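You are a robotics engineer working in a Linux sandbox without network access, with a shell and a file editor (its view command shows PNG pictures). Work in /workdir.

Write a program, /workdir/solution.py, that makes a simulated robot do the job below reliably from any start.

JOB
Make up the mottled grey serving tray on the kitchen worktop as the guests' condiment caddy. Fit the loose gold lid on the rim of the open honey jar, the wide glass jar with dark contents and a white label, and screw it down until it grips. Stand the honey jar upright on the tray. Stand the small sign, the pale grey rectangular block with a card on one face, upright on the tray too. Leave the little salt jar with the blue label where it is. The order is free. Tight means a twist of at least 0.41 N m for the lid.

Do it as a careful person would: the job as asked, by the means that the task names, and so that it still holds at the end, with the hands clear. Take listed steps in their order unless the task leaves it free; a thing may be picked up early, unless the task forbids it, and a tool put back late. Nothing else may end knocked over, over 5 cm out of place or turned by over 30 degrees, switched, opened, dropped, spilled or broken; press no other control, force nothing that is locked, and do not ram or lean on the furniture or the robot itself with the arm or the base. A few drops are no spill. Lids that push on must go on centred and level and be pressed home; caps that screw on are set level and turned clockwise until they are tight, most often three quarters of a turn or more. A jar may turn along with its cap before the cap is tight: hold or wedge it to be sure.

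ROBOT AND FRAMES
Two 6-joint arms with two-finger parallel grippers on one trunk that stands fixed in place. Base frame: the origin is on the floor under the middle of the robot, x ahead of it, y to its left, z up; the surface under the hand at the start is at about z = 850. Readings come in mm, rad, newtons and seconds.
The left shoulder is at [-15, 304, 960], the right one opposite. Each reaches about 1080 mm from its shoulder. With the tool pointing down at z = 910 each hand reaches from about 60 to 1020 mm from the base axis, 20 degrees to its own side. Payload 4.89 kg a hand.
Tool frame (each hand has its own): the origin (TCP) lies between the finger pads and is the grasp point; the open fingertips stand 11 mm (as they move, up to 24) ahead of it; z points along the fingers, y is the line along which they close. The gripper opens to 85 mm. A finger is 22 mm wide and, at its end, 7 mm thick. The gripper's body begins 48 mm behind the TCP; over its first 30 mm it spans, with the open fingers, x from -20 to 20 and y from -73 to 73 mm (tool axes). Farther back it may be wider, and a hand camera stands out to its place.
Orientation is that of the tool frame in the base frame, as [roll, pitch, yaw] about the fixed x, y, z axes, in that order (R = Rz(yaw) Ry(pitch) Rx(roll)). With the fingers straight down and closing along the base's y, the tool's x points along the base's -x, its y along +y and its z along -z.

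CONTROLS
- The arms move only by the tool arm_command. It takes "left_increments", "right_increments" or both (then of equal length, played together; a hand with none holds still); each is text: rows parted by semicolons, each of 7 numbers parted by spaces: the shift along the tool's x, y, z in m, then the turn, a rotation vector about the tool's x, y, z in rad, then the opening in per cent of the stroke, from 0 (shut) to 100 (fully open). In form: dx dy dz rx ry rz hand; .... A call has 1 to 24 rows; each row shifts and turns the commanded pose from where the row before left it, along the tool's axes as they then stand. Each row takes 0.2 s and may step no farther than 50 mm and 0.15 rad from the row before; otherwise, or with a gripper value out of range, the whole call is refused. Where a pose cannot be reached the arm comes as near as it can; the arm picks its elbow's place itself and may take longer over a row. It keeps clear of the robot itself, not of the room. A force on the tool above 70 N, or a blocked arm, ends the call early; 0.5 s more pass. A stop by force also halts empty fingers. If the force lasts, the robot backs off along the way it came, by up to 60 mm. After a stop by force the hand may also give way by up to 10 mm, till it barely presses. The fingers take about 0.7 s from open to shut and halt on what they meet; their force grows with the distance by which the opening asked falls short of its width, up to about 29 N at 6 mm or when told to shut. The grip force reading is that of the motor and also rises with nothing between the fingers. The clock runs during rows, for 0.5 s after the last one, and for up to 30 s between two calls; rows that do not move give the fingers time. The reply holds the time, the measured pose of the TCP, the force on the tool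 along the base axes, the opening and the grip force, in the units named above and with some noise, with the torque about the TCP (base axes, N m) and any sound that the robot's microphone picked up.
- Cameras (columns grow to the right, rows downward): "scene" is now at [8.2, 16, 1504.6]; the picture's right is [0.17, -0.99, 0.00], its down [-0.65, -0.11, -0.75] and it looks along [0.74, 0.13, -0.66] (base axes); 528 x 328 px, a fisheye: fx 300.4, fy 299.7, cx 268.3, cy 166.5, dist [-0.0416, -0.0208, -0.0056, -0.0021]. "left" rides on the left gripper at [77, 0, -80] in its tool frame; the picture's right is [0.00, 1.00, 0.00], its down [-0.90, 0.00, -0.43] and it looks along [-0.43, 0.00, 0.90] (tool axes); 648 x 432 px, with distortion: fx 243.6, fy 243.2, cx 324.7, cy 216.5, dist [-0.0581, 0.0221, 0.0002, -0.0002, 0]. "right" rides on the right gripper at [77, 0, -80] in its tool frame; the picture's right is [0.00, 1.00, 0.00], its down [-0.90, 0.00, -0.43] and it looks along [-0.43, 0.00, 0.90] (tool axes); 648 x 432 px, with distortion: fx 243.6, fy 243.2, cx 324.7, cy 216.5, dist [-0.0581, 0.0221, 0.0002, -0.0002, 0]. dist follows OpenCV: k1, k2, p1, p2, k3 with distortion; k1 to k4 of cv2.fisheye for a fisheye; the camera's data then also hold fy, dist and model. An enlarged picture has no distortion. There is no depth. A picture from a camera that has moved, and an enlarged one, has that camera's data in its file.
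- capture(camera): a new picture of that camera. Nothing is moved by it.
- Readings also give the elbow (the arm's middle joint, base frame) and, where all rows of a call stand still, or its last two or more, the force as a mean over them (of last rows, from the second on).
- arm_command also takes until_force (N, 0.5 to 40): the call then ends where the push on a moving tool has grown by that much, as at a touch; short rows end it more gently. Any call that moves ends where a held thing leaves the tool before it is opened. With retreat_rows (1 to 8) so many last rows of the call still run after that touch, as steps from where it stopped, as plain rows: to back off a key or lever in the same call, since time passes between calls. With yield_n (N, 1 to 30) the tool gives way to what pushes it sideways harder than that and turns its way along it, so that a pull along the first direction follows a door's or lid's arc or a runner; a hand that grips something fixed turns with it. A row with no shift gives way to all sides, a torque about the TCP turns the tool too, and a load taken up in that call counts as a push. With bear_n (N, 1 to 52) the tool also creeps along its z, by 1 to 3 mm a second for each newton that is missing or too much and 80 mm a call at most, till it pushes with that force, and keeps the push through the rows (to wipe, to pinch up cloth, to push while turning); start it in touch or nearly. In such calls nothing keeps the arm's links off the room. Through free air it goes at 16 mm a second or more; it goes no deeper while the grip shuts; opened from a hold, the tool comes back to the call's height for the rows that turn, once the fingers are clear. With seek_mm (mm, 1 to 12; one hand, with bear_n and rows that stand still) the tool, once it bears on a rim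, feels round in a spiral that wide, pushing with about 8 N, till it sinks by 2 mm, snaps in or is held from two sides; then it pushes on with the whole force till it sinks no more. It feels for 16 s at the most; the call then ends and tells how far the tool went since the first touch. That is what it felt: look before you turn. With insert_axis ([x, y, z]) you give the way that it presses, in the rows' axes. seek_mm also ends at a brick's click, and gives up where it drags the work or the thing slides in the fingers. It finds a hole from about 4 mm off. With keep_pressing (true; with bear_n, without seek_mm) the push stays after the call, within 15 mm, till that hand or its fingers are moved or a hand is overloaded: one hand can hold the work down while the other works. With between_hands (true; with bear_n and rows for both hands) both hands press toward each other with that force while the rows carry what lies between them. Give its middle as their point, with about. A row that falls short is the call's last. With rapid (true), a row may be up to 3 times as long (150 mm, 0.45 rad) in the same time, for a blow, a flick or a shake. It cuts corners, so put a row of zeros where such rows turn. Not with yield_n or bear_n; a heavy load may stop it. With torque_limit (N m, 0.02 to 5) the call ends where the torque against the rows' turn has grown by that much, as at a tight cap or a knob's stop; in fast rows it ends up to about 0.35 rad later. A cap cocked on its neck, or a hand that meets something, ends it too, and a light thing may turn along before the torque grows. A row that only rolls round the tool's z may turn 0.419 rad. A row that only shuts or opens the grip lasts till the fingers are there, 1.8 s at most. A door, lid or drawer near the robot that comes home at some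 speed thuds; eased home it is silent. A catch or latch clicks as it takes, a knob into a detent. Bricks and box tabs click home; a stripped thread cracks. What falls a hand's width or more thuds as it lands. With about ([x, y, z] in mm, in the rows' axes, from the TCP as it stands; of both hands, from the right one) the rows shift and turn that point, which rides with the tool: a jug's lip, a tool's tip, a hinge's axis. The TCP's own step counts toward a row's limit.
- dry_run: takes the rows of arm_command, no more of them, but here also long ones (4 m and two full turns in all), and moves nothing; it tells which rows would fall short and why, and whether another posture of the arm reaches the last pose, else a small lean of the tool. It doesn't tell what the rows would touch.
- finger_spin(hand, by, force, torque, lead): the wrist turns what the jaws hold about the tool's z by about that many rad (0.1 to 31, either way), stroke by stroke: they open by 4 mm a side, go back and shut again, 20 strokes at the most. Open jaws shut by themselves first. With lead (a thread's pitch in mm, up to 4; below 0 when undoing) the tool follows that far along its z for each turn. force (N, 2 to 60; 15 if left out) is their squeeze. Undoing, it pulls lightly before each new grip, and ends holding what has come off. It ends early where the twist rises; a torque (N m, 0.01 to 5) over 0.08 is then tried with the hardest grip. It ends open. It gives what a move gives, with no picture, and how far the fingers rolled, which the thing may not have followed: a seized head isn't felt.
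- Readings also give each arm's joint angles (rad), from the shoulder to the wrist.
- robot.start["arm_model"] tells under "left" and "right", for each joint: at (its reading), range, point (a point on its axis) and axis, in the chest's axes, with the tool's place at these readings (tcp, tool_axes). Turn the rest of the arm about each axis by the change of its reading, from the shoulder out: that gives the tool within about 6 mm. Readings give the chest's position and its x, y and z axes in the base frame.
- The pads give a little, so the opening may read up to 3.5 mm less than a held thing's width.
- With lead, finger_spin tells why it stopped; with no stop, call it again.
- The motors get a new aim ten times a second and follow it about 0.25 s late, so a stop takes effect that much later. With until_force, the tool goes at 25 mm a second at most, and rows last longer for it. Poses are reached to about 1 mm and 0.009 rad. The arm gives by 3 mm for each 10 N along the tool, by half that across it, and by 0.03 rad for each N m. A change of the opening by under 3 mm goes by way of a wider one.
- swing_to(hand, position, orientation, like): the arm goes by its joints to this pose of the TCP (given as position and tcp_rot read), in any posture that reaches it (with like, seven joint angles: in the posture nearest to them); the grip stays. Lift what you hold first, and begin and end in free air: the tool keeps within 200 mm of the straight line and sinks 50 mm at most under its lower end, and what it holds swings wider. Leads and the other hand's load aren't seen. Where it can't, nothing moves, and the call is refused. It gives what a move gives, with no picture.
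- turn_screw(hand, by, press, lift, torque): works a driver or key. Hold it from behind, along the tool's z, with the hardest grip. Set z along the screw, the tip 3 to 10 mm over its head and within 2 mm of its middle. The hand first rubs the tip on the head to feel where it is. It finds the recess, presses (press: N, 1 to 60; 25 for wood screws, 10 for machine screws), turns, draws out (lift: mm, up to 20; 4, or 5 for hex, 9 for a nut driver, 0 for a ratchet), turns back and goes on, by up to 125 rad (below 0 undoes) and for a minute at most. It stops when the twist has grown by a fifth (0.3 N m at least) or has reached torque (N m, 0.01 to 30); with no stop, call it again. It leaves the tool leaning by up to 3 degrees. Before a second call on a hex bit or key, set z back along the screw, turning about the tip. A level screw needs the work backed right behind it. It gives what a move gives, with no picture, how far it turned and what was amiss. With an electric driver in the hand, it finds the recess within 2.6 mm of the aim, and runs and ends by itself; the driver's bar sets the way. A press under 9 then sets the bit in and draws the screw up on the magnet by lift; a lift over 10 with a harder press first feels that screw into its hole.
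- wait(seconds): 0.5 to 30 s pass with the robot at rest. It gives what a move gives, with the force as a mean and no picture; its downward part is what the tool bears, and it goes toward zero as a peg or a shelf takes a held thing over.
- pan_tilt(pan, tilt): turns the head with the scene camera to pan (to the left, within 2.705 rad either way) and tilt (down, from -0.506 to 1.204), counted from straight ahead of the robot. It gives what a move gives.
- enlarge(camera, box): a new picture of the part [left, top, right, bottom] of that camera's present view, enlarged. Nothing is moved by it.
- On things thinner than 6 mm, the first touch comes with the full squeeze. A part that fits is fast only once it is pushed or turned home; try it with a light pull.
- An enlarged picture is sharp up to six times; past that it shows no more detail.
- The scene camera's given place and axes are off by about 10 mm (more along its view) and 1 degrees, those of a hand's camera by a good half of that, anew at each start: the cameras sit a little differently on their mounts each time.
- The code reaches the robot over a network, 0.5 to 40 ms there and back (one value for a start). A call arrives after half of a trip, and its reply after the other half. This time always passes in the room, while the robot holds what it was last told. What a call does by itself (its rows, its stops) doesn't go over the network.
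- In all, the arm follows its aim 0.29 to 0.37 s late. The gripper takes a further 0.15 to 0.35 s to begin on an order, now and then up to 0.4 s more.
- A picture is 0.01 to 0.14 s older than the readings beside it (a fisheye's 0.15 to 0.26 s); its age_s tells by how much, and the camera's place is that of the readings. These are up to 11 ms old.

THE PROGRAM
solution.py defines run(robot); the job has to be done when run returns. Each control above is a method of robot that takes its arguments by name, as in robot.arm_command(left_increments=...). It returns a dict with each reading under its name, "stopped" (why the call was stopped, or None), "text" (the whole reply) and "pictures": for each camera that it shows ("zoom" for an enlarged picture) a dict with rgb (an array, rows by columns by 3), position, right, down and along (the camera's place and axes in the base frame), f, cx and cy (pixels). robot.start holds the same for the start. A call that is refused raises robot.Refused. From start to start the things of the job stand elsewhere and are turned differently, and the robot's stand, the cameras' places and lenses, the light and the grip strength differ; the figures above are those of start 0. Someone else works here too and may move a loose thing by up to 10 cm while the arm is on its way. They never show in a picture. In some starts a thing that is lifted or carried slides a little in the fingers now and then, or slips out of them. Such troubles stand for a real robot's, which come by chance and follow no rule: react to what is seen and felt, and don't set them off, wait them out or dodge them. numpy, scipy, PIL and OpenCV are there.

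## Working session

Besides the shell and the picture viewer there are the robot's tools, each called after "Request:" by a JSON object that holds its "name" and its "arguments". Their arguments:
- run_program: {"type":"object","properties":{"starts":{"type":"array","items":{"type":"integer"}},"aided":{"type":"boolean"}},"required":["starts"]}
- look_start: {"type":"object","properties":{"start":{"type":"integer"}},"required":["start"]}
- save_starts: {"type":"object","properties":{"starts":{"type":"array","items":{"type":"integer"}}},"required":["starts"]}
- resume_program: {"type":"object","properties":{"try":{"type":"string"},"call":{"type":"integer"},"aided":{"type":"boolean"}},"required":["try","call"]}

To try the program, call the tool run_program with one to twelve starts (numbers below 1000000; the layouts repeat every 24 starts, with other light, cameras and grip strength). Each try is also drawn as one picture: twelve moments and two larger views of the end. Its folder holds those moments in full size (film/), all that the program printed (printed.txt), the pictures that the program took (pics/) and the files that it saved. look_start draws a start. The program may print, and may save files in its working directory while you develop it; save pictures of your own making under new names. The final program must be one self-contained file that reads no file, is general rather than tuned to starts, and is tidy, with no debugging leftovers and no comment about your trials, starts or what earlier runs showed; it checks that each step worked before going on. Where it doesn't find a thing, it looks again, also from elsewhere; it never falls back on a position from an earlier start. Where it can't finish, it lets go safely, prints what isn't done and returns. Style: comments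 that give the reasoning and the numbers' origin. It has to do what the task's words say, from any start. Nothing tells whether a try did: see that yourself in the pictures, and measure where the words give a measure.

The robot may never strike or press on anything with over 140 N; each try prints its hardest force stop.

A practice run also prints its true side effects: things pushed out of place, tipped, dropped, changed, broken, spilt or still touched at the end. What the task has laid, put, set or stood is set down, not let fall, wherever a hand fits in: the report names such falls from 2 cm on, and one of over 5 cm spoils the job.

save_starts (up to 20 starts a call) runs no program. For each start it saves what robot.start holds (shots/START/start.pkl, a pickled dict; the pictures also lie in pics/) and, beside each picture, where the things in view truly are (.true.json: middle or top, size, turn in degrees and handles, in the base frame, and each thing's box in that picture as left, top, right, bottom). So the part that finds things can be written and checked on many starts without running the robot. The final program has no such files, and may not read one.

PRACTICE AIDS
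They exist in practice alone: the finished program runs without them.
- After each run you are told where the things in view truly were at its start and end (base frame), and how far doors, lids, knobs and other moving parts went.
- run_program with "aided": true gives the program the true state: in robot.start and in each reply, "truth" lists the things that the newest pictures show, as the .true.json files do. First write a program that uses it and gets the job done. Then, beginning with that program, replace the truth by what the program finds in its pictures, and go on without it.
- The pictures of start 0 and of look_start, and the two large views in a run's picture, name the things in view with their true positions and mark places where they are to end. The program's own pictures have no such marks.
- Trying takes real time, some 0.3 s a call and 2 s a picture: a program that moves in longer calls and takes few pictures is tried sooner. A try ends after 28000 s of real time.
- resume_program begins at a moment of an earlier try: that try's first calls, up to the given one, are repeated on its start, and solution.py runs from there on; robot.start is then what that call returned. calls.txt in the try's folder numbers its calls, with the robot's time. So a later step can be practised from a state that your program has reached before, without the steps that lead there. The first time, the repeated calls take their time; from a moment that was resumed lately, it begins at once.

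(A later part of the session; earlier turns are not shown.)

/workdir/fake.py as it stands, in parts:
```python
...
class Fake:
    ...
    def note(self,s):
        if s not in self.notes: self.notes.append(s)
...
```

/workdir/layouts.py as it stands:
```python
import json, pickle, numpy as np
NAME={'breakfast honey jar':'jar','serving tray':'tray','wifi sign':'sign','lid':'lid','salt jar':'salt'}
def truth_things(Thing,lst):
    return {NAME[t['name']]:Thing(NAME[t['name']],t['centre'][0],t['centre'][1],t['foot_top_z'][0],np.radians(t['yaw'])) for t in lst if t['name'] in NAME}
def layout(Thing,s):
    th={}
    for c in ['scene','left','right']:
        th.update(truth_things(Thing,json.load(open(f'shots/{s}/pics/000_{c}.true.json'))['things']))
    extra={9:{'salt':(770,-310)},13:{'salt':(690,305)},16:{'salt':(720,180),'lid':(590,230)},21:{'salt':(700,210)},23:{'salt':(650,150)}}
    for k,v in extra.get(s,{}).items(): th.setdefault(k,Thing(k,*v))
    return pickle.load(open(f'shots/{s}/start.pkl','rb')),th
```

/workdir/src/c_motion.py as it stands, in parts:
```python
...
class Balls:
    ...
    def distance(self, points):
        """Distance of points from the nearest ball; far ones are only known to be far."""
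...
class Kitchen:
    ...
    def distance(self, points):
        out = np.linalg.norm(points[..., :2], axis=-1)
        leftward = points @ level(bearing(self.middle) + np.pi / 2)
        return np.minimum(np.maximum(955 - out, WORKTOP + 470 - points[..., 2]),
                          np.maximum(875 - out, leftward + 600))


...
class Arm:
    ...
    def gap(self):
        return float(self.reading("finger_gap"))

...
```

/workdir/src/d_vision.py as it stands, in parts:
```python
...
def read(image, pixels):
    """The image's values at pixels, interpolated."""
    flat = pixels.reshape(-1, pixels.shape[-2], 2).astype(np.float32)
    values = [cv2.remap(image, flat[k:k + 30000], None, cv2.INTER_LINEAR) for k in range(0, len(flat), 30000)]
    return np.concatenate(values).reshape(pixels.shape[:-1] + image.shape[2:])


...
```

```bash
cd /workdir && cat src/f_plan.py fake.py
```

```text
# ---------------------------------------------------------------------------- planning

HEADINGS = np.arange(-np.pi, np.pi, np.pi / 12)
APPROACH = 105.0    # from this far back along the fingers the hand is clear of what it will grip
LID_APPROACH = 65.0     # the same over the flat lid, where the arm's reach is scarce
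# Things are carried just off the worktop, and as little over the tray's rim: one that
# slips then stays upright between the fingers.
LOW = 12.0
LIFT = SIZE["tray"][2] + LOW
TRAY_RIM = 22.0     # the tray's wall takes 15 mm of its outline; the rest allows for the set-down
OVERHEAD = 190.0    # camera height over a rim; the fingertips are then above all things
# The lid lies 14 mm high and the shut fingertips stand 19 mm ahead of the TCP, so a TCP
# 21 mm over the lid's foot keeps them 2 mm off the worktop.
LID_GRIP = 21.0
JAR_RIM, JAR_SHOULDER = 96.0, 76.0  # the second is where fingers that are shut on the lid would land
BESIDE = 85.0       # from the jar's side to the lid's middle: room for the hand
LID_SEATED, LID_HOME = 88.0, 86.0   # the lid's foot over the jar's: on the thread, and run down
RUN_DOWN = 5.2      # the thread takes about 4.4 rad; the wrist can turn 6.1
WOUND_BACK = -RUN_DOWN / 2 - 0.1    # the wrist's roll before it
SWEEP = 0.45        # either way; farther round, the turning hand would meet the holder's camera


class NoPlan(Setback):
    """The step is not possible as the things stand."""


@dataclass
class Grip:
    """How a hand holds a thing: the tilt, and the TCP's place over and ahead of the thing's foot."""
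    arm: Arm
    kind: str
    tilt: float
    height: float
    ahead: float = 0.0

    @property
    def width(self):
        return SIZE[self.kind][1]

    def poses(self, feet, headings):
        places = feet + self.height * UP + self.ahead * level(headings)
        return np.c_[places, headings, np.full(len(headings), self.tilt)]

    def thing(self, pose):
        return Thing(self.kind, *(pose[:3] - self.height * UP - self.ahead * level(pose[3])), pose[3])

    def held(self):
        return self.thing(self.arm.pose)

    def laden(self):
        """The balls of the shut hand, and the outline of the thing in it."""
        pose = np.array([0, 0, 0, 0, self.tilt])
        outline = self.thing(pose).outline @ tool_axes(pose)
        return np.r_[hand_balls(self.width), np.c_[outline, np.zeros(len(outline))]]

    def letting_go(self):
        """The opening that frees the thing."""
        return min(self.width + 25, STROKE)


def grips(arm, kind):
    """The ways to hold a thing. Leaning the fingers outward adds reach: 90 mm at 20 degrees."""
    if kind == "lid":
        return [Grip(arm, kind, 0.0, LID_GRIP)]
    found = []
    for tilt in np.radians([0, 15, -15, 28, -28, 40, -40, 52, -52]):
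        cos, sin = np.cos(tilt), abs(np.sin(tilt))
        if kind == "jar":
            # The palm, 48 mm behind the TCP, is kept 6 mm off the lid's edge.
            found.append(Grip(arm, kind, tilt, SIZE[kind][2] - (42 - 30 * sin) / cos))
        else:
            # From 28 mm behind the TCP on, and 14 mm to each side, the fingers' links would meet the sign.
            height = SIZE[kind][2] - 24 * cos + 14 * sin
            # Held 20 mm off its middle, the sign gains reach and still does not swing in the pads.
            found += [Grip(arm, kind, tilt, height, ahead) for ahead in (0.0, -20.0 * np.sign(tilt))[:1 + (sin > 0.4)]]
    return found


@dataclass
class Goal:
    """Places for a thing's foot, a test of the thing as it would stand there, and a cost of the hand's poses."""
    feet: np.ndarray
    suits: callable = lambda thing: True
    cost: callable = lambda poses: 0.0


@dataclass
class Carry:
    grip: Grip
    pick: np.ndarray
    way: list               # from over the pick to over the set-down
    down: np.ndarray


@dataclass
class Hold:
    """One hand holds the jar from the side while the other turns the lid from above."""
    holder: Arm
    pose: np.ndarray
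    turner: Arm
    stroke: np.ndarray      # the turning hand's poses at the start and end of a stroke


class Planner:
    """Chooses arms, grips and ways from the chart; it moves nothing."""

    def __init__(self, chart, arms):
        self.chart, self.arms = chart, arms

    def other(self, arm):
        return self.arms[self.arms[0] is arm]

    def nearest_first(self, point):
        return sorted(self.arms, key=lambda arm: np.linalg.norm(arm.kinematics.base - point))

    def obstacles(self, arm, *but):
        """What a hand meets when it works alone: the things, and the other arm at rest."""
        return self.chart.obstacles(*but) + [self.other(arm).resting]

    def vantage(self, arm, point, distance):
        """A pose from which the hand camera has a point in the middle of its picture."""
        choices = grid(HEADINGS, np.radians(np.arange(-50, 51, 10)), [distance, distance + 80, distance + 180])
        poses = backed(np.c_[np.tile(point, (len(choices), 1)), choices[:, :2]], choices[:, 2:])
        cost = (arm.strain([poses], self.obstacles(arm), hand_balls(STROKE)) + 1.5 * np.abs(poses[:, 4])
                + 0.3 * np.abs(arm.roll(poses) - arm.roll(arm.pose)) + choices[:, 2] / 150)
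        cost[poses[:, 2] < HIGH - 20] = np.inf
        return poses[cost.argmin()] if np.isfinite(cost.min()) else None

    def overheads(self, arm, point, hand, *but):
        """Poses that put the hand camera straight over a point, and their costs."""
        start = arm.link.robot.start
        eye, _ = self.chart.mounting(arm.side, start["pictures"][arm.side])
        offset = Rotation.from_euler("xyz", start[f"{arm.side}_tcp_rot"]).inv().apply(eye - start[f"{arm.side}_position"])
        poses = grid([point[0]], [point[1]], [point[2] + OVERHEAD], HEADINGS, [0])
        poses = shifted(poses, -tool_axes(poses) @ offset)
        return poses, arm.strain([poses], self.obstacles(arm, *but), hand, flipped=False)

    def picks(self, grip, thing, obstacles, approach=APPROACH):
        """The poses in which a grip can take a thing, and their costs."""
        headings = HEADINGS if thing.kind in ROUND else wrap(thing.yaw + np.array([0, np.pi]))
        poses = grip.poses(thing.foot, headings)
        stages = [poses, backed(poses, approach / 2), backed(poses, approach), shifted(poses, LIFT * UP)]
        return poses, grip.arm.strain(stages, obstacles, hand_balls(STROKE), flipped=False)

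    def set_downs(self, grip, feet, obstacles):
        """The poses in which a grip can stand a thing on one of these places and leave it, and their costs."""
        spot, headings = grid(np.arange(len(feet)), HEADINGS).T
        poses = grip.poses(feet[spot.astype(int)], headings)
        poses = poses[grip.arm.kinematics.solve(poses)[1] > 0]
        laden = grip.laden()
        margin = self.margin(poses[:, None, :3] + laden[laden[:, 3] == 0, :3] @ np.swapaxes(tool_axes(poses), 1, 2))
        poses, margin = poses[margin >= TRAY_RIM], margin[margin >= TRAY_RIM]
        leaving = [poses, backed(poses, APPROACH / 2), backed(poses, APPROACH)]
        cost = 2 * ramp(margin, TRAY_RIM + 25, TRAY_RIM) ** 2 + np.maximum(
            grip.arm.strain([poses, shifted(poses, LIFT * UP)], obstacles, laden, flipped=False),
            grip.arm.strain(leaving, obstacles, hand_balls(grip.letting_go()), flipped=False))
        return poses[np.isfinite(cost)], cost[np.isfinite(cost)]

    def margin(self, outlines):
        """How far outlines surely are from the tray's edge, be they all inside or all outside it."""
        tray = self.chart["tray"]
        beyond = tray.beyond_edge(outlines)
        return np.maximum(beyond.min(-1), -beyond.max(-1)) - tray.error

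    def way(self, grip, start, down):
        """The poses that carry a thing low and round the others; over them only if that fails."""
        arm, laden, obstacles = grip.arm, grip.laden(), self.obstacles(grip.arm, grip.kind)
        a, b = arm.unwound([start, down], flipped=False)
        a[2] = b[2] = WORKTOP + LIFT + grip.height
        aside = level(bearing(b - a) + np.pi / 2)
        ways = [[a, b]] + [[a, np.r_[(a + along * (b - a))[:3] + by * aside, (a + turned * (b - a))[3:]], b]
                           for along in (0.25, 0.5, 0.75) for turned in (0.0, along, 1.0)
                           for by in (0, -70, 70, -140, 140)]
        high = [shifted(pose, (SIZE["sign"][2] + 25 - LIFT) * UP) for pose in (a, b)]
        ways += [[a, *high, b], [a, high[0], arm.drawn_in(high[0], 100), arm.drawn_in(high[1], 100), high[1], b]]
        costs = [arm.way_cost([start, *way], obstacles, laden, flipped=False) + 0.3 * len(way) + 3 * (len(way) > 3)
                 for way in ways]
        return self.lowered(grip, ways[np.argmin(costs)]) if np.isfinite(min(costs)) else None

    def lowered(self, grip, way):
        """The way with its first part, up to where the thing nears the tray, closer to the worktop."""
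        tray, drop, low = self.chart["tray"], (LOW - LIFT) * UP, []
        for k, (a, b) in enumerate(zip(way, way[1:])):
            path = through(a, b)
            near = [tray.beyond_edge(grip.thing(pose).outline).min() < tray.error + 25 for pose in path]
            low.append(shifted(a, drop))
            if any(near):
                rise = path[np.argmax(near)]
                return way if near[0] else low + [shifted(rise, drop), rise] + way[k + 1:]
        return low + [shifted(way[-1], drop)]

    def carry(self, kind, goal, only=None, start=None):
        """The easiest way to take a thing to a goal: with any grip or only one, from a pick or a given start."""
        thing, choices = self.chart[kind] if start is None else only.thing(start), []
        for grip in [only] if only else [grip for arm in self.arms for grip in grips(arm, kind)]:
            arm, obstacles = grip.arm, self.obstacles(grip.arm, kind)
            picks, costs = self.picks(grip, thing, obstacles) if start is None else (start[None], np.zeros(1))
            if np.isfinite(costs).any():
                costs = costs + 0.15 * np.abs(arm.roll(picks) - arm.roll(arm.pose)) + abs(grip.tilt) + abs(grip.ahead) / 60
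                downs, further = self.set_downs(grip, goal.feet, obstacles)
                further += np.linalg.norm(downs[:, :2] - thing.foot[:2], axis=1) / 400 + goal.cost(downs)
                total = costs + further[:, None] + 0.25 * np.abs(arm.roll(downs)[:, None] - arm.roll(picks))
                choices += [(row.min(), grip, picks[row.argmin()], down) for row, down in zip(total, downs)]
        tried, failures = set(), 0
        for _, grip, pick, down in sorted(choices, key=lambda choice: choice[0]):
            standing = grip.thing(down)
            place = (round(standing.x), round(standing.y), 0 if kind in ROUND else round(standing.yaw % np.pi, 1))
            if place in tried:
                continue
            if not goal.suits(standing):
                tried.add(place)
                continue
            way = self.way(grip, pick, down)
            if way:
                return Carry(grip, pick, way, down)
            failures += 1
            if failures > 10:
                break
        raise NoPlan(f"no way to carry the {kind}")

    def tray_feet(self):
        tray = self.chart["tray"]
        own = grid(np.arange(-90, 91, 15), np.arange(-170, 171, 20))
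        return np.array([tray.x, tray.y, TRAY_FLOOR]) + own @ tray.sides

    def on_tray(self, kind, later=None):
        """The tray as a goal, where a thing that comes later still finds room."""
        feet, rests = self.tray_feet(), []
        for arm in self.arms if later else ():
            for grip in grips(arm, later)[:5]:
                poses, costs = self.set_downs(grip, feet, self.obstacles(arm, kind, later))
                poses = poses[np.argsort(costs)][np.sort(costs) < costs.min(initial=9) + 1]
                rests += [(grip, poses[::len(poses) // 40 + 1])] if len(poses) else []

        def leaves_room(thing):
            return not rests or any(
                np.minimum(grip.arm.room(poses, [thing], grip.laden(), flipped=False),
                           grip.arm.room(poses, [thing], hand_balls(STROKE), flipped=False)).max() > 20
                for grip, poses in rests)
        return Goal(feet, leaves_room)

    def worktop_feet(self, corners):
        """Places off the tray that lie between points known to be on the worktop."""
        hull = cv2.convexHull(np.array(corners)[:, :2].astype(np.float32))
        low, high = np.min(corners, 0), np.max(corners, 0)
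        feet = grid(np.arange(low[0], high[0], 30), np.arange(low[1], high[1], 30), [WORKTOP])
        feet = feet[[cv2.pointPolygonTest(hull, (x, y), False) > 0 for x, y, _ in feet]]
        return feet[self.chart["tray"].beyond_edge(feet) > 0]

    def beside(self, arm, jar, corners):
        """Places for the lid next to the jar; best away from the worktop's edge, with the wrist wound back."""
        feet, tray = self.worktop_feet(corners), self.chart["tray"]
        return Goal(feet[jar.beyond_edge(feet) < BESIDE],
                    cost=lambda poses: tray.beyond_edge(poses[:, :3]) / 200 + np.abs(arm.roll(poses) - WOUND_BACK))

    def staging(self, kind):
        """The test for a stop on the way: from there, some grip reaches both the thing and the tray."""
        able = [grip for arm in self.arms for grip in grips(arm, kind)[:7]
                if len(self.set_downs(grip, self.tray_feet(), self.obstacles(arm, kind))[0]) > 20]
        return lambda thing: any(self.picks(grip, thing, self.obstacles(grip.arm, kind))[1].min() < 0.3 for grip in able)

    def seat(self, arm, jar):
        """The pose that seats the lid on a jar with the wrist wound back, if the arm can run it down there."""
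        pose = np.array([jar.x, jar.y, jar.z + LID_SEATED + LID_GRIP, 0.0, 0.0])
        pose[3] = wrap(arm.roll(pose) - WOUND_BACK)
        poses = [shifted(pose, 80 * UP), pose, pose - [0, 0, 0, RUN_DOWN, 0]]
        hand = hand_balls(STROKE)
        fine = (arm.kinematics.solve(poses[0])[1] > 0
                and arm.passes(poses, self.obstacles(arm, "jar", "lid"), hand, flipped=False)
                and np.isfinite(self.overheads(arm, jar.foot + JAR_RIM * UP, hand, "jar")[1]).any())
        return pose if fine else None

    def hold(self, jar, worst=np.inf):
        """The roomiest way to hold a jar's body and turn its lid, or None."""
        turner, holder = self.nearest_first(jar.foot)
        things, hand = self.chart.obstacles("jar"), hand_balls(STROKE)
        # A flipped wrist lies above the hand, so the fingers can come in almost level.
        poses = grid([jar.x], [jar.y], jar.z + np.r_[40, 50], np.arange(-np.pi, np.pi, np.pi / 24), np.radians([72, 78, 84]))
        stages = [poses, backed(poses, APPROACH / 2), backed(poses, APPROACH), raised(backed(poses, APPROACH))]
        costs = holder.strain(stages, things, hand, flipped=True)
        # The turning hand keeps its camera on the far side, and grips the lid's whole height.
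        top = [jar.x, jar.y, jar.z + LID_HOME + LID_GRIP - 2, 0, 0]
        strokes = top + np.linspace(SWEEP, -SWEEP, 5)[:, None] * [0, 0, 0, 1, 0] + poses[:, None] * [0, 0, 0, 1, 0]
        costs += turner.strain([*np.swapaxes(strokes, 0, 1), backed(strokes[:, 0], LID_APPROACH)], things, hand, flipped=False)
        costs[np.abs(np.diff(turner.roll(strokes))).max(1) > 1] = np.inf
        for k in np.flatnonzero(np.isfinite(costs)):
            holding = Balls(*holder.balls(poses[k], hand, flipped=True)[2:])
            costs[k] += turner.strain([strokes[k]], [holding], hand, flipped=False).max()
        k = costs.argmin()
        return Hold(holder, poses[k], turner, strokes[k, [0, -1]]) if costs[k] < worst else None


"""python3 fake.py mode seed a b -- the whole Job on a kinematic stand-in (no pictures, no physics).
mode: letters m (mover), s (slips), v (verbose)."""
import sys,glob,time
exec(''.join(open(f).read() for f in sorted(glob.glob('src/[a-g]_*.py'))))
import layouts
SALT={13:(720,313),16:(766,180),21:(720,211),23:(778,180)}
class Fake:
    class Refused(Exception): pass
    def __init__(self,s,seed,mode):
        self.start,self.T=layouts.layout(Thing,s); self.start=dict(self.start); self.mode=mode
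        if s in SALT: self.T['salt']=Thing('salt',*SALT[s])
        self.rng=np.random.default_rng([s,seed]); self.home={k:replace(t) for k,t in self.T.items()}
        self.K={a:Kinematics(self.start,a) for a in('left','right')}
        self.P={a:np.array(self.start[a+'_position'],float) for a in self.K}; self.R={a:Rotation.from_euler('xyz',self.start[a+'_tcp_rot']).as_matrix() for a in self.K}
        self.gap={a:85. for a in self.K}; self.flip={a:False for a in self.K}; self.held={a:None for a in self.K}
        self.lid_on=False; self.turn=0.; self.t=0.; self.notes=[]; self.moves=1 if 'm' in mode else 0; self.when=self.rng.integers(8,110); self.calls=0; self.sunk=False
    def pose(self,a):
        R=self.R[a]; return np.array([*self.P[a],np.arctan2(R[0,1],-R[1,1]),np.arctan2(R[2,0],-R[2,2])])
    def reply(self,stopped=None):
        r={'time_s':self.t,'stopped':stopped}
        for a in self.K:
            h=self.held[a]
            r.update({a+'_position':self.P[a].copy(),a+'_tcp_rot':Rotation.from_matrix(self.R[a]).as_euler('xyz'),a+'_finger_gap':self.gap[a],a+'_joint angles':self.K[a].solve(self.pose(a),self.flip[a])[0],
              a+'_moment':[0,0,min(2*self.turn,.7) if h and h[0]=='cap' else 0],a+'_mean force':[0,0,-WEIGHT.get(h[0],0) if h and not self.sunk else 0]})
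        return r
    def note(self,s):
        if s not in self.notes: self.notes.append(s)
    def ground(self,t): return TRAY_FLOOR if self.T['tray'].beyond_edge(t.foot)<0 else WORKTOP
    def shove(self):
        busy={h[0] for h in self.held.values() if h}
        if 'cap' in busy: busy.add('jar')
        ks=[k for k in self.T if k not in busy and self.T[k].z==WORKTOP and (k!='tray' or all(t.z==WORKTOP for t in self.T.values()))]
        ks=[k for k in ks if all(np.linalg.norm(p-self.T[k].foot)>230 for p in self.P.values())]
        for _ in range(50 if ks else 0):
            k=self.rng.choice(ks); d=self.rng.uniform(40,100)*level(self.rng.uniform(0,6.28)); n=replace(self.T[k],x=self.T[k].x+d[0],y=self.T[k].y+d[1])
            l=self.home['lid']; wall=level(np.array(-np.pi/4 if l.y<0 else 0.)); depth=(n.outline-l.foot)@wall
            if all(o.beyond_edge(n.outline).min()>10 and n.beyond_edge(o.outline).min()>10 for o in self.T.values() if o.kind!=k) and depth.min()>-110 and depth.max()<480 and ((n.outline-l.foot)@np.cross(UP,wall)).min()>-150:
                self.T[k]=n; self.moves-=1; self.note(f'moved {k} to {n.x:.0f},{n.y:.0f} @{self.t:.0f}'); return
    def arm_command(self,until_force=None,bear_n=None,**kw):
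        a='left' if 'left_increments' in kw else 'right'; self.calls+=1
        if self.moves and self.calls>self.when: self.shove()
        for row in kw[a+'_increments'].split(';'):
            v=np.array(row.split(),float); self.t+=.2; old=self.pose(a)
            if np.linalg.norm(v[:3])>.0501 or (np.linalg.norm(v[3:6])>.1501 and not(abs(v[5])<.419 and not v[:5].any())): raise self.Refused('row too long')
            P=self.P[a]+self.R[a]@v[:3]*1000; h=self.held[a]
            if bear_n and v[5]>0: P[2]-=2.8*v[5]/RUN_DOWN
            if bear_n and v[5]<0: P[2]-=2.8*v[5]/RUN_DOWN
            self.P[a],self.R[a]=P,self.R[a]@Rotation.from_rotvec(v[3:6]).as_matrix(); p=self.pose(a)
            if self.K[a].solve(p,self.flip[a])[1]<-SPARE_REACH or (self.K[a].solve(p,self.flip[a])[1]==-1 and self.t>5): self.note(f'REACH {a} @{self.t:.0f}'[:-1])
            if h and h[0]=='cap': self.turn+=v[5]
            elif h and h[0]!='side':
                t=self.T[h[0]]; f=P+Rotation.from_rotvec(UP*(p[3]-h[2])).apply(h[1]); t.x,t.y,t.z=f; t.yaw=h[3]+p[3]-h[2]
                g=self.ground(t)
                if h[0]=='lid' and np.linalg.norm((t.foot-self.T['jar'].foot)[:2])<10: g=self.T['jar'].z+LID_SEATED
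                if t.z<=g and until_force and P[2]<old[2]: self.P[a][2]+=g-t.z; t.z=g; return self.reply('touch')
                if 's' in self.mode and t.z>g+8 and t.z<g+30 and not self.sunk and h[0]!='lid' and self.rng.random()<.012: self.sunk=True
            want=v[6]*.85
            if h and want>self.gap[a]+3:
                self.held[a]=None; self.sunk=False
                if h[0]=='lid' and self.T['lid'].z>900: self.lid_on=True; del self.T['lid']
                elif h[0] in self.T:
                    t=self.T[h[0]]
                    if t.z>self.ground(t)+2: self.note(f'DROP {h[0]} {t.z-850:.0f}')
                    t.z=self.ground(t)
            if not self.held[a]:
                self.gap[a]=want
                if want<1:
                    for k,t in self.T.items():
                        if k in('jar','sign','lid') and t.beyond_edge(P)<0 and P[2]<t.top+15:
                            if k=='jar' and P[2]>t.z+95: self.held[a]=('cap',) if 'cap' in self.mode or self.job.threaded else None; self.gap[a]=59.
                            elif k=='jar' and self.flip[a]: self.held[a]=('side',); self.gap[a]=69.
                            else: self.held[a]=(k,t.foot-P,p[3],t.yaw); self.gap[a]=SIZE[k][1]-1
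            arm=[x for x in self.job.arms if x.side==a][0]; _,_,pl,r=arm.balls(p,hand_balls(self.gap[a]),self.flip[a])
            for k,t in self.T.items():
                if (np.linalg.norm((P-t.foot)[:2])>35 or k in('salt',)) and t.beyond_edge(P)>0 and (t.distance(pl)-r).min()<-3: self.note(f'HIT {k} {a} @{self.t:.0f}'[:-1])
            l=self.home['lid']; wall=level(np.array(-np.pi/4 if l.y<0 else 0.)); tap=l.foot+np.outer(np.linspace(229,401,8),wall)-575*np.cross(UP,wall)
            if (np.linalg.norm((pl[:,None]-tap)[...,:2],axis=-1)-r[:,None]).min()<25: self.note('TAP')
        return self.reply()
    def swing_to(self,hand,position,orientation,like):
        self.P[hand]=np.array(position); self.R[hand]=Rotation.from_euler('xyz',orientation).as_matrix(); self.flip[hand]=like[5]<0; return self.reply()
    def wait(self,seconds): self.t+=seconds; return self.reply()
    def pan_tilt(self,**k): return self.reply()
class V:
    def __init__(s,c,eye): s.camera,s.eye=c,eye
    def centre(s,g,h): return g
def view(self,camera,box=None):
    F=self.link.robot
    if camera=='scene': return V(camera,None)
    st=F.start; eye,_=self.chart.mounting(camera,st['pictures'][camera]); off=Rotation.from_euler('xyz',st[camera+'_tcp_rot']).inv().apply(eye-st[camera+'_position'])
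    return V(camera,F.P[camera]+F.R[camera]@off)
def see(self,k,v):
    F=self.link.robot; t=F.T[k]; old=self.chart[k] if k in self.chart.known else None
    if old is None or np.linalg.norm((old.foot-t.foot)[:2])>8 or old.error>9.5 and v.camera!='scene':
        d=F.rng.normal(0,1,3)*(1.2 if k!='jar' else .4); self.chart.place(replace(t,x=t.x+d[0],y=t.y+d[1],yaw=t.yaw+d[2]/60),F.rng.uniform(2,3.7) if v.camera!='scene' else 9)
def follow(self,v):
    F=self.link.robot; shown={k for k in self.chart.known if k in F.T and (v.camera=='scene' or np.linalg.norm((F.T[k].foot-v.eye)[:2])<(330 if k!='tray' else 450))}
    for k in shown: see(self,k,v)
    if v.camera!='scene': self.seen_close|=shown
    return shown
def discover(self,v,kinds):
    F=self.link.robot
    for k in kinds:
        if k=='lid' and F.lid_on: self.lid_on=True
        else: see(self,k,v); self.seen_close.discard(k)
Eyes.view,Eyes.follow,Eyes.discover=view,follow,discover; Eyes.lid_in_fingers=lambda s:0.
Chart.add=lambda self,v,seen,h,n: self.place(seen,.3)
_ji=Job.__init__
def ji(self,robot): _ji(self,robot); robot.job=self
Job.__init__=ji
if __name__=='__main__':
    mode,seed=sys.argv[1],int(sys.argv[2]); _print=print
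    for s in range(int(sys.argv[3]),int(sys.argv[4])):
        F=Fake(s,seed,mode); said=[]; print=lambda x: said.append(f'{x[9:] if x.startswith("Setback") else x}@{F.t:.0f}'); t0=time.time(); run(F)
        c=Counter(x.split('@')[0] for x in said); m=min(-F.T['tray'].beyond_edge(F.T[k].outline).max() for k in('jar','sign'))
        _print(f'{s:2d}/{seed} m{m:.0f} t{F.t:.0f} cpu{time.time()-t0:.0f}',F.notes,said if 'v' in mode else dict(c),flush=True)
```

```bash
cd /workdir && cat src/d_vision.py src/e_chart.py
```

```text
# ---------------------------------------------------------------------------- seeing

NEAREST, FARTHEST = 400.0, 1250.0   # from the robot's axis: the worktop's edge, and beyond all reach
ENOUGH_SEEN = 0.6               # a match counts in full once this share of a thing is in sight


class Model:
    """What a kind of thing looks like: samples of its edges and of its coloured faces.

    An edge sample is a point, its direction and the normals of the two faces that meet
    there. A round model is always turned with its x axis toward the camera.
    """

    def __init__(self):
        self.edges = np.empty((0, 4, 3))
        self.patches = {}

    def edge(self, *parts):
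        self.edges = np.concatenate([self.edges, np.stack(np.broadcast_arrays(*parts), 1)])
        return self

    def ring(self, radius, height, upper=UP):
        out = level(np.linspace(0, 2 * np.pi, 28, endpoint=False))
        return self.edge(radius * out + height * UP, np.cross(UP, out), out, out if upper is None else upper)

    def flanks(self, radius, low, high):
        points = grid([0], [-radius, radius], np.linspace(low, high, 8))
        return self.edge(points, UP, level(np.zeros(1)), -level(np.zeros(1)))

    def patch(self, colour, points, normals=UP):
        both = np.stack(np.broadcast_arrays(points, normals), 1)
        self.patches[colour] = np.concatenate([self.patches.get(colour, both[:0]), both])
        return self

    def disc(self, colour, radius, height):
        polar = grid(np.linspace(0, 2 * np.pi, 8, endpoint=False), [0.45 * radius, 0.85 * radius])
        return self.patch(colour, level(polar[:, 0]) * polar[:, 1:] + height * UP)

    def band(self, colour, radius, low, high):
        spots = grid(np.linspace(-0.9, 0.9, 7), np.linspace(low, high, 4))
        return self.patch(colour, radius * level(spots[:, 0]) + spots[:, 1:] * UP, level(spots[:, 0]))

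    def block(self, top_colour, side_colour, size):
        half = np.array(size) / 2
        for k in range(3):
            along, first, second = np.roll(np.eye(3), -k, axis=0)
            run = np.outer(np.linspace(-0.85, 0.85, int(size[k] / 12) + 1), along)
            for a, b in grid([-1, 1], [-1, 1]):
                self.edge((run + a * first + b * second) * half + half[2] * UP, along, a * first, b * second)
            spots = grid([-0.75, -0.25, 0.25, 0.75], [-0.75, -0.25, 0.25, 0.75]) @ [first, second]
            for way in (-1, 1) if k < 2 else ():
                self.patch(side_colour, (spots + way * along) * half + half[2] * UP, way * along)
        return self.patch(top_colour, grid(np.linspace(-0.7, 0.7, 7), [-0.2, 0.2], [2]) * half)

    def dish(self, colour, size, corner):
        """A rectangle with round corners."""
        inner = np.array([size[0] / 2 - corner, size[1] / 2 - corner, 0])
        for quarter in np.arange(4) * np.pi / 2:
            out = level(quarter + np.linspace(0, np.pi / 2, 5))
            arc = np.sign(out[2]) * inner + corner * out + size[2] * UP
            self.edge(arc, np.cross(UP, out), UP, -UP)
            ahead = np.cross(UP, out[-1])
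            side = np.outer(np.linspace(0.08, 0.92, 12) * 2 * np.abs(ahead @ inner), ahead)
            self.edge(arc[-1] + side, ahead, UP, -UP)
        spots = grid(np.linspace(-0.44, 0.44, 7), np.linspace(-0.46, 0.46, 11), [0.6]) * size
        return self.patch(colour, spots[np.linalg.norm(np.maximum(np.abs(spots) - inner, 0), axis=1) < corner])


def jar_body():
    """The label, and the honey beside it, run from 7 to 60 mm; the shoulder begins at 68 mm."""
    return Model().ring(35, 60, None).ring(34, 7, None).flanks(35, 6, 66).band("honey or label", 35, 14, 54)


# Radii and heights are measured in enlarged pictures of the things.
MODELS = {
    "tray": Model().dish("mauve", SIZE["tray"], CORNER["tray"]),
    "sign": Model().block("plain pale", "pale or shade", SIZE["sign"]),
    "jar": jar_body().ring(25, 96).ring(24, 82).disc("honey or sheen", 16, 70),
    "shut jar": jar_body().ring(28.5, 99).ring(29.7, 86, None).disc("gold or glare", 28, 100),
    "lid": Model().ring(28.5, 13).ring(29.7, 0, None).disc("gold or glare", 28, 14),
    "salt": Model().ring(18.5, 85).ring(18.5, 68, None).ring(20, 4, None).flanks(18.5, 68, 85).flanks(21, 6, 58)
                   .disc("gold or glare", 17, 85).band("gold", 18.5, 72, 81).band("blue or salt", 22, 20, 52),
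}


def colour_maps(rgb):
    """How much each pixel looks like each surface, from 0 to 1.

    Ratios between the channels are used, as brightness varies from start to start. The
    worktop, walls and floor are grey, so the picture's median hue is its colour cast.
    """
    soft = cv2.GaussianBlur(rgb.astype(np.float32), (0, 0), 0.8)
    lit = soft[::4, ::4][(soft[::4, ::4].min(-1) > 20) & (soft[::4, ::4].max(-1) < 245)]
    cast = np.median(lit / lit.mean(-1, keepdims=True), 0) if len(lit) else np.ones(3)
    red, green, blue = np.moveaxis(soft / np.clip(cast, 0.93, 1.07).astype(np.float32), -1, 0)
    most, least = np.maximum(np.maximum(red, green), blue), np.minimum(np.minimum(red, green), blue)
    dull = 1 - ramp((most - least) / (most + 10), 0.22, 0.34)
    mauve = ramp(((red + blue) / 2 - green) / (green + 10), 0.0, 0.045) * dull * ramp(most, 40, 65)
    honey = ramp((red - np.maximum(green, blue)) / (red + 8), 0.06, 0.25) * (1 - ramp(green, 70, 110))
    white = ramp(least, 70, 120) * dull
    gold = ramp((np.minimum(red, green) - blue) / (most + 15), 0.08, 0.25) * ramp(green / (red + 1), 0.5, 0.62)
    bluish = (blue - red) / (blue + 20)
    grey, light = dull * (1 - ramp(bluish, 0.06, 0.14)), ramp(most, 55, 85)
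    # Brightness changes by under 0.5 % a pixel on the sign, and by 1 to 5 % on the tray.
    shade = cv2.GaussianBlur(np.log(soft.mean(-1) + 14), (0, 0), 0.6)
    rough = cv2.medianBlur(np.hypot(cv2.Sobel(shade, -1, 1, 0), cv2.Sobel(shade, -1, 0, 1)) / 8, 5)
    return {
        "mauve": mauve,
        "pale or shade": grey * np.maximum(light, 0.5),
        "plain pale": grey * light * (1 - 0.8 * ramp(rough, 0.007, 0.02)),
        "gold": gold,
        "gold or glare": np.maximum(gold * ramp(most, 40, 70), 0.7 * ramp(soft.min(-1), 200, 230)),
        "blue or salt": np.maximum(ramp(bluish, 0.25, 0.5), 0.6 * dull * ramp(most, 35, 60)),
        "honey or sheen": np.maximum(honey, 0.7 - 0.4 * ramp(most, 50, 75)),
        "honey or label": np.maximum(honey, 0.8 * white),
    }


def edge_field(rgb):
    """Edge strength (0 to 1) times the cosine and sine of twice the edge normal's angle.

    The logarithm makes an edge between two dark things count as much as a bright one;
    0.04 a pixel is well above the slope of the worktop's mottling and the cameras' grain.
    """
    shade = cv2.GaussianBlur(np.log(rgb.astype(np.float32) + 14), (0, 0), 0.8)
    gx, gy = cv2.Sobel(shade, -1, 1, 0) / 8, cv2.Sobel(shade, -1, 0, 1) / 8
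    cos, sin, energy = (cv2.GaussianBlur(part.mean(-1), (0, 0), 0.8)
                        for part in (gx * gx - gy * gy, 2 * gx * gy, gx * gx + gy * gy))
    weight = 1 / (energy + 0.04 ** 2)
    return np.dstack([cos * weight, sin * weight])


def read(image, pixels):
    """The image's values at pixels, interpolated."""
    flat = pixels.reshape(-1, pixels.shape[-2], 2).astype(np.float32)
    values = [cv2.remap(image, flat[k:k + 30000], None, cv2.INTER_LINEAR) for k in range(0, len(flat), 30000)]
    return np.concatenate(values).reshape(pixels.shape[:-1] + image.shape[2:])


def mounting(picture):
    """The camera's place and its axes (right, down, along, as rows), as the picture's data give them."""
    return np.array(picture["position"], float), np.array([picture[name] for name in ("right", "down", "along")], float)


class View:
    """A picture, with the means to find things in it."""

    def __init__(self, camera, picture):
        self.camera, self.picture = camera, picture
        self.rgb = picture["rgb"]
        self.eye, self.axes = mounting(picture)
        self.colours = colour_maps(self.rgb)
        self.edges = edge_field(self.rgb)
        self.open = np.ones(self.rgb.shape[:2], np.float32)     # 0 where the robot is in the way

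    def project(self, points):
        """Pixels of points; those behind the camera or far outside its field land off the picture."""
        own = (points - self.eye) @ self.axes.T
        flat = own[..., :2] / np.maximum(own[..., 2:], 1e-3)
        radius = np.maximum(np.linalg.norm(flat, axis=-1, keepdims=True), 1e-9)
        lens, model = self.picture.get("dist"), self.picture.get("model")
        if model == "fisheye":
            angle = np.minimum(np.arctan(radius), 1.25)
            flat = flat * angle / radius * np.polyval([*lens[3::-1], 1], angle ** 2)
        elif model == "radial":
            flat = flat * np.polyval([lens[1], lens[0], 1], np.minimum(radius, 2.5) ** 2)
        focal = self.picture["f"], self.picture.get("fy", self.picture["f"])
        return np.clip(flat * focal + (self.picture["cx"], self.picture["cy"]), -3000, 3000)

    def blank(self, balls):
        """Marks the parts of the picture that these balls cover."""
        for place, radius in zip(balls.places, balls.radii):
            sight = place - self.eye
            if sight @ self.axes[2] > radius:
                across = np.linalg.svd(sight[None])[2][1:]
                outline = place + (radius + 4) * level(np.linspace(0, 2 * np.pi, 16))[:, :2] @ across
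                cv2.fillConvexPoly(self.open, self.project(outline).round().astype(np.int32), 0)

    def clear_of(self, things):
        """1 in the parts of the picture that neither the robot nor these things take up."""
        clear = self.open.copy()
        for thing in things:
            cv2.fillConvexPoly(clear, cv2.convexHull(self.project(thing.outline).round().astype(np.int32)), 0)
        return clear

    def in_sight(self, thing, clear):
        """The share of a thing that the picture would show."""
        middle = thing.outline.mean(0)
        return read(clear, self.project(middle + 0.85 * (thing.outline - middle))[None]).mean()

    def placed(self, name, poses):
        """The rotations of a model at poses (x, y, z, yaw), and the camera in its own axes."""
        toward = self.eye - poses[:, :3]
        yaw = poses[:, 3] if name in ("tray", "sign") else bearing(toward)
        turns = Rotation.from_rotvec(np.outer(yaw, UP)).as_matrix()
        return np.swapaxes(turns, 1, 2), toward[:, None] @ turns

    def colour_score(self, name, poses, clear):
        """How well a model's visible faces have their colours; one wrong face spoils the match."""
        turns, eye = self.placed(name, poses)
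        logs = seen = whole = 0
        for colour, patch in MODELS[name].patches.items():
            sight = eye - patch[:, 0]
            facing = np.maximum((sight * patch[:, 1]).sum(-1) / np.linalg.norm(sight, axis=-1), 0)
            pixels = self.project(poses[:, None, :3] + patch[:, 0] @ turns)
            weight = facing * read(clear, pixels)
            share = (weight * read(self.colours[colour], pixels)).sum(-1) / (weight.sum(-1) + 1e-6)
            logs, seen = logs + weight.mean(-1) * np.log(share + 0.02), seen + weight.mean(-1)
            whole = whole + facing.mean(-1)
        return np.exp(logs / (seen + 1e-6)) * np.minimum(seen / (ENOUGH_SEEN * whole + 1e-6), 1)

    def edge_score(self, name, poses, edges, clear, wary=True):
        """The share of a model's visible outline that has a matching edge, at each pose.

        Any long edge in the room matches the parts that run its way; if wary, that much is taken off.
        """
        turns, eye = self.placed(name, poses)
        point, along, first, second = np.moveaxis(MODELS[name].edges, 1, 0)
        faces = sum((((eye - point) * normal).sum(-1) > 0).astype(int) for normal in (first, second))
        pixels = self.project(poses[:, None, :3] + point @ turns)
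        du, dv = np.moveaxis(self.project(poses[:, None, :3] + (point + along) @ turns) - pixels, -1, 0)
        length = np.hypot(du, dv) + 1e-9
        course = ((du + 1j * dv) / length) ** 2
        cos, sin = np.moveaxis(read(edges, pixels), -1, 0)
        match = np.maximum(-cos * course.real - sin * course.imag, 0)
        # Between two faces of the sign there is hardly an edge; its outline is what counts.
        shown = length * ((faces == 1) + (0.2 if name == "sign" else 1.0) * (faces == 2))
        weight = shown * read(clear, pixels)
        seen, matched = weight.sum(-1) + 1e-6, (weight * match).sum(-1)
        one_way = np.abs((weight * course * (match - (matched / seen)[:, None])).sum(-1))
        return (matched - wary * one_way) / np.maximum(seen, ENOUGH_SEEN * shown.sum(-1))

    def find(self, name, guess, clear, reach, turn=np.pi / 2):
        """The best match within reach (mm) and turn (rad) of a guess, and its score from 0 to 1.

        The search goes from coarse to fine, with the edges blurred to match each grid.
        """
        half = max(SIZE[guess.kind][:2]) / 2
        step, turn = min(half / 3.5, reach / 2), 0.0 if guess.kind in ROUND else turn
        shifts, turns = (np.arange(-np.ceil(count), np.ceil(count) + 1) for count in (reach / step, turn * half / step))
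        offsets = grid(shifts, shifts, [0], turns / half) * step
        poses = [*guess.foot, guess.yaw] + offsets[np.hypot(offsets[:, 0], offsets[:, 1]) < reach + step / 2]
        middles = self.project(poses[:, None, :3] + UP * SIZE[guess.kind][2] / 2)
        distance = np.hypot(poses[:, 0], poses[:, 1])
        poses = poses[(read(np.ones_like(clear), middles)[:, 0] > 0) & (distance > NEAREST) & (distance < FARTHEST)]
        while len(poses):
            colour = self.colour_score(name, poses, clear)
            poses, colour = poses[colour > 0.2], colour[colour > 0.2]
            if not len(poses):
                break
            pixel = np.linalg.norm(poses[:, :3] - self.eye, axis=1).mean() / self.picture["f"]
            last = step < 0.7 * pixel
            edges = self.edges if last else cv2.GaussianBlur(self.edges, (0, 0), 0.5 * step / pixel)
            score = self.edge_score(name, poses, edges, clear) * colour
            best = poses[np.argsort(-score)[:30]]
            if last:
                return Thing(guess.kind, *best[0]), float(score.max())
            step /= 2
            near = grid([-1, 0, 1], [-1, 0, 1], [0], [-1 / half, 0, 1 / half] if turn else [0]) * step
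            poses = np.unique((best[:, None] + near).reshape(-1, 4).round(4), axis=0)
        return guess, 0.0

    def centre(self, guess, height):
        """The middle of a round thing that is seen from straight above, to a fraction of a mm.

        All its rings are then concentric, so they add up best about the true middle.
        """
        shade = cv2.GaussianBlur(np.log(self.rgb.astype(np.float32) + 14), (0, 0), 0.6)
        rings = level(np.linspace(0, 2 * np.pi, 60, endpoint=False))[:, None] * np.arange(16, 33, 0.5)[:, None]
        best = np.array([guess.x, guess.y, height])
        for step, count in ((0.8, 9), (0.12, 6)):
            middles = best + grid(np.arange(-count, count + 1), np.arange(-count, count + 1), [0]) * step
            slopes = np.tanh(np.diff(read(shade, self.project(middles[:, None, None] + rings)), axis=2) / 0.1)
            best = middles[(slopes.mean(1) ** 2).sum((1, 2)).argmax()]
        return replace(guess, x=best[0], y=best[1])
# ---------------------------------------------------------------------------- keeping track

class Chart:
    """Where the things stand and how the cameras sit on their mounts, as one Kalman filter.

    A camera that sits askew misplaces a thing differently from each side, so sightings
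    from several sides give both the true place and the camera's error.
    """

    CAMERAS = {name: slice(6 * k, 6 * k + 6) for k, name in enumerate(("scene", "left", "right"))}
    # The order is also that of the search: each thing is masked out for those after it.
    THINGS = {kind: slice(18 + 3 * k, 21 + 3 * k) for k, kind in enumerate(("tray", "lid", "salt", "sign", "jar"))}
    MOVED = 4.5                 # standard deviations beyond which a sighting means a move

    def __init__(self):
        # As given with the job: 10 mm (more along the view) and 1 degree, a good half for a hand.
        mount = np.array([10.0, 10.0, 15.0, 0.018, 0.018, 0.018])
        self.spread = np.diag(np.r_[mount, 0.6 * mount, 0.6 * mount, np.zeros(15)] ** 2)
        self.state = np.zeros(len(self.spread))
        self.known = set()

    def __getitem__(self, kind):
            raise Setback(f"the {kind} has not been found")
        own = self.THINGS[kind]
        x, y, yaw = self.state[own]
        thing = Thing(kind, x, y, WORKTOP, yaw, 2.5 * np.sqrt(np.linalg.eigvalsh(self.spread[own, own][:2, :2])[-1]))
        return replace(thing, z=self.ground(thing))

    def ground(self, thing):
        """The height of what a thing stands on."""
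        on_tray = thing.kind != "tray" and "tray" in self.known and self["tray"].beyond_edge(thing.foot) < 0
        return TRAY_FLOOR if on_tray else WORKTOP

    def things(self, *but):
        return [self[kind] for kind in self.THINGS if kind in self.known and kind not in but]

    @property
    def middle(self):
        """The middle of the work area, which is the tray and the worktop before it."""
        if "tray" not in self.known:
            return WORKTOP * UP
        return self["tray"].foot - 180 * level(bearing(self["tray"].foot))

    def obstacles(self, *but):
        return self.things(*but) + [Kitchen(self.middle)]

    def place(self, thing, deviation):
        """Forgets where a thing was and puts it here."""
        own = self.THINGS[thing.kind]
        self.state[own] = thing.x, thing.y, thing.yaw
        self.spread[own, :] = self.spread[:, own] = 0
        self.spread[own, own] = np.diag([1, 1, 1 / 60]) ** 2 * deviation ** 2
        self.known.add(thing.kind)

    def mounting(self, camera, picture):
        """The camera's place and axes, with its error taken out."""
        eye, axes = mounting(picture)
        shift, turn = self.state[self.CAMERAS[camera]].reshape(2, 3) @ axes
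        return eye + shift, Rotation.from_rotvec(turn).apply(axes)

    def expect(self, view, thing, height, noise):
        """How a sighting (x, y, yaw) depends on the state, and its own variance."""
        sight = thing.foot + height * UP - view.eye
        # An error across the line of sight is stretched along the worktop.
        flatten = np.c_[np.eye(2), -sight[:2] / min(sight[2], -20.0)]
        effect = np.zeros((3, len(self.state)))
        effect[:, self.THINGS[thing.kind]] = np.eye(3)
        effect[:2, self.CAMERAS[view.camera]] = flatten @ np.r_[-view.axes, np.cross(sight, view.axes)].T
        variance = np.diag([0, 0, (0.02 + noise / SIZE[thing.kind][0]) ** 2])
        variance[:2, :2] = noise ** 2 * flatten @ flatten.T
        return effect, variance

    def slack(self, view, thing):
        """How far from its charted place a thing may appear in a view without having moved."""
        effect, _ = self.expect(view, thing, SIZE[thing.kind][2] / 2, 0.0)
        return 8 + 3 * np.sqrt(np.linalg.eigvalsh((effect @ self.spread @ effect.T)[:2, :2])[-1])

    def surprise(self, seen):
        difference = np.array([seen.x, seen.y, seen.yaw]) - self.state[self.THINGS[seen.kind]]
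        return np.r_[difference[:2], 0.0 if seen.kind in ROUND else wrap(2 * difference[2]) / 2]

    def agrees(self, view, seen, height, noise):
        """Whether a sighting fits the thing's charted place."""
        effect, variance = self.expect(view, seen, height, noise)
        surprise = self.surprise(seen)
        return (seen.kind in self.known
                and surprise @ np.linalg.solve(effect @ self.spread @ effect.T + variance, surprise) < self.MOVED ** 2)

    def add(self, view, seen, height, noise):
        """Takes in a sighting that rests on the thing's parts at this height."""
        if not self.agrees(view, seen, height, noise):
            self.place(seen, 300.0)
        effect, variance = self.expect(view, seen, height, noise)
        gain = np.linalg.solve(effect @ self.spread @ effect.T + variance, effect @ self.spread).T
        rest = np.eye(len(self.state)) - gain @ effect
        self.state += gain @ self.surprise(seen)
        self.spread = rest @ self.spread @ rest.T + gain @ variance @ gain.T
        view.eye, view.axes = self.mounting(view.camera, view.picture)


# The least score that counts as a find: between those of true matches and of the best false ones.
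LEAST_SCORE = {"tray": 0.42, "lid": 0.6, "salt": 0.3, "sign": 0.55, "jar": 0.34, "shut jar": 0.34}
PARTLY_SEEN, WELL_SEEN = 0.45, 0.7      # shares of a thing's outline that a view shows
AREA = 480.0                    # from the work area's middle: 380 mm to the farthest things, and a shove
SHOVE = 110.0                   # someone else may move a thing by 10 cm
HEAD_ZOOM = [132, 60, 396, 268]     # the middle half of the head's picture: 2 mm a pixel at the tray


class Eyes:
    """Takes pictures and keeps the chart up to date."""

    def __init__(self, link, arms):
        self.link, self.arms = link, arms
        self.chart = Chart()
        self.seen_close = set()     # the kinds that a hand's camera has seen since they were found
        self.lid_on = False
        self.grip = None            # how a hand holds a thing, while it does

    def model(self, kind):
        return "shut jar" if kind == "jar" and self.lid_on else kind

    def missing(self):
        absent = {"lid"} if self.lid_on else set()
        absent |= {self.grip.kind} if self.grip else set()
        return [kind for kind in Chart.THINGS if kind not in self.chart.known | absent]

    def view(self, camera, box=None):
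        # A picture is up to 0.26 s old, and an arm or the head takes a moment to settle.
        self.link.call("wait", seconds=0.5)
        reply = self.link.call("enlarge", camera=camera, box=box) if box else self.link.call("capture", camera=camera)
        view = View(camera, reply["pictures"]["zoom" if box else camera])
        view.eye, view.axes = self.chart.mounting(camera, view.picture)
        for arm in self.arms:
            view.blank(arm.body())
        return view

    def head_view(self, point, box=HEAD_ZOOM):
        sight = point - self.link.robot.start["pictures"]["scene"]["position"]
        self.link.call("pan_tilt", pan=float(bearing(sight)), tilt=float(np.arctan2(-sight[2], np.hypot(*sight[:2]))))
        return self.view("scene", box)

    def clear(self, view, kind):
        """The parts of the view in which a thing of this kind could show."""
        held = [self.grip.held()] if self.grip else []
        return view.clear_of(self.chart.things(kind, "tray") + held)

    def sighting(self, view, seen):
        """A model's match as the chart takes it: good to 1.5 pixels, and the models to about 2 mm."""
        pixel = np.linalg.norm(seen.foot - view.eye) / view.picture["f"]
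        return view, seen, SIZE[seen.kind][2] * 0.7, 2.0 + 1.5 * pixel

    def follow(self, view):
        """Checks the charted things against a view. Returns the kinds that it shows."""
        shown = set()
        for old in self.chart.things():
            name, clear = self.model(old.kind), self.clear(view, old.kind)
            share = view.in_sight(old, clear)
            if share < PARTLY_SEEN:
                continue
            slack = self.chart.slack(view, old)
            seen, score = view.find(name, old, clear, slack, 0.2)
            if score < LEAST_SCORE[name] + 0.2 and share > WELL_SEEN:
                elsewhere, better = view.find(name, old, clear, slack + SHOVE)
                if better > score + 0.15:
                    seen, score = elsewhere, better
            # Right where a thing is expected, a chance match is unlikely and less will do.
            # A move is believed only of a thing in full view: a part of it may fit in several ways.
            if self.chart.agrees(*self.sighting(view, seen)):
                believed = score >= 0.7 * LEAST_SCORE[name]
            else:
                believed = score >= LEAST_SCORE[name] and view.in_sight(seen, clear) > WELL_SEEN
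            if believed:
                shown.add(old.kind)
                if score >= LEAST_SCORE[name]:
                    self.chart.add(*self.sighting(view, seen))
        if view.camera != "scene":
            self.seen_close |= shown
        return shown

    def discover(self, view, kinds):
        """Searches a view for things that are not on the chart."""
        for kind in kinds:
            if kind == "lid" and "jar" in self.chart.known and self.lid_lies_on_jar(view):
                self.lid_on = True
                continue
            guess = Thing(kind, *self.chart.middle)
            reach = FARTHEST if kind == "tray" else AREA
            seen, score = view.find(self.model(kind), guess, self.clear(view, kind), reach)
            if score >= LEAST_SCORE[self.model(kind)]:
                self.chart.add(*self.sighting(view, seen))
                self.seen_close.discard(kind)

    def lid_in_fingers(self):
        """How far the held lid has slid up between the pads, to about 2 mm."""
        view = self.view(self.grip.arm.side)
        rises = np.arange(-12.0, 44.0)      # from the fingertips to the pads' other end
        poses = [*self.grip.held().foot, 0] + np.outer(rises, [*UP, 0])
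        edges, clear = cv2.GaussianBlur(view.edges, (0, 0), 2.0), np.ones_like(view.open)
        score = view.edge_score("lid", poses, edges, clear, wary=False) * view.colour_score("lid", poses, clear) ** 2
        if score.max() < 0.7 * LEAST_SCORE["lid"]:
            raise Setback("the lid sits askew in the fingers")
        return rises[score.argmax()]

    def lid_lies_on_jar(self, view):
        """Whether a lid that has slipped out of the fingers has landed on the jar."""
        jar, clear = self.chart["jar"], self.clear(view, "jar")
        bare, shut = (view.find(name, jar, clear, self.chart.slack(view, jar) + 15)[1] for name in ("jar", "shut jar"))
        return shut > max(bare, LEAST_SCORE["shut jar"])
```

```bash
cd /workdir && export OMP_NUM_THREADS=1 && python3 - <<'EOF'
import re
s=open('fake.py').read()
s=s.replace("self.note(f'HIT {k} {a} @{self.t:.0f}'[:-1])","self.hit(k,a,(t.distance(pl)-r),p)")
s=s.replace("    def ground(self,t)","""    def hit(self,k,a,d,p):
        import traceback
        st='>'.join(f.name for f in traceback.extract_stack() if f.name not in('<module>','run','play','call','arm_command','hit','move'))
        key=f'HIT {k} {a} {st}'
        if not any(n.startswith(key) for n in self.notes): self.note(key+f' ball{d.argmin()} {d.min():.0f} @{self.t:.0f} {np.round(p,1).tolist()} gap{self.gap[a]:.0f}')
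    def ground(self,t)""")
open('fake.py','w').write(s)
EOF
(python3 fake.py v 0 5 6; python3 fake.py v 0 18 19) & python3 fake.py v 0 3 4; wait
```

```text
 5/0 m44 t245 cpu11 ['HIT salt right <lambda>>stand_on_tray>carry>convey ball28 -4 @205 [760.6, -293.1, 932.3, -2.1, -0.7] gap69'] ['Done.@245']
18/0 m46 t208 cpu9 ['HIT jar right fit_lid>bring_lid>convey ball28 -3 @77 [649.6, -189.1, 883.0, -0.7, -0.0] gap59'] ['Done.@208']
 3/0 m-191 t750 cpu186 [] ['Not done: the jar is not on the tray.@750']
```

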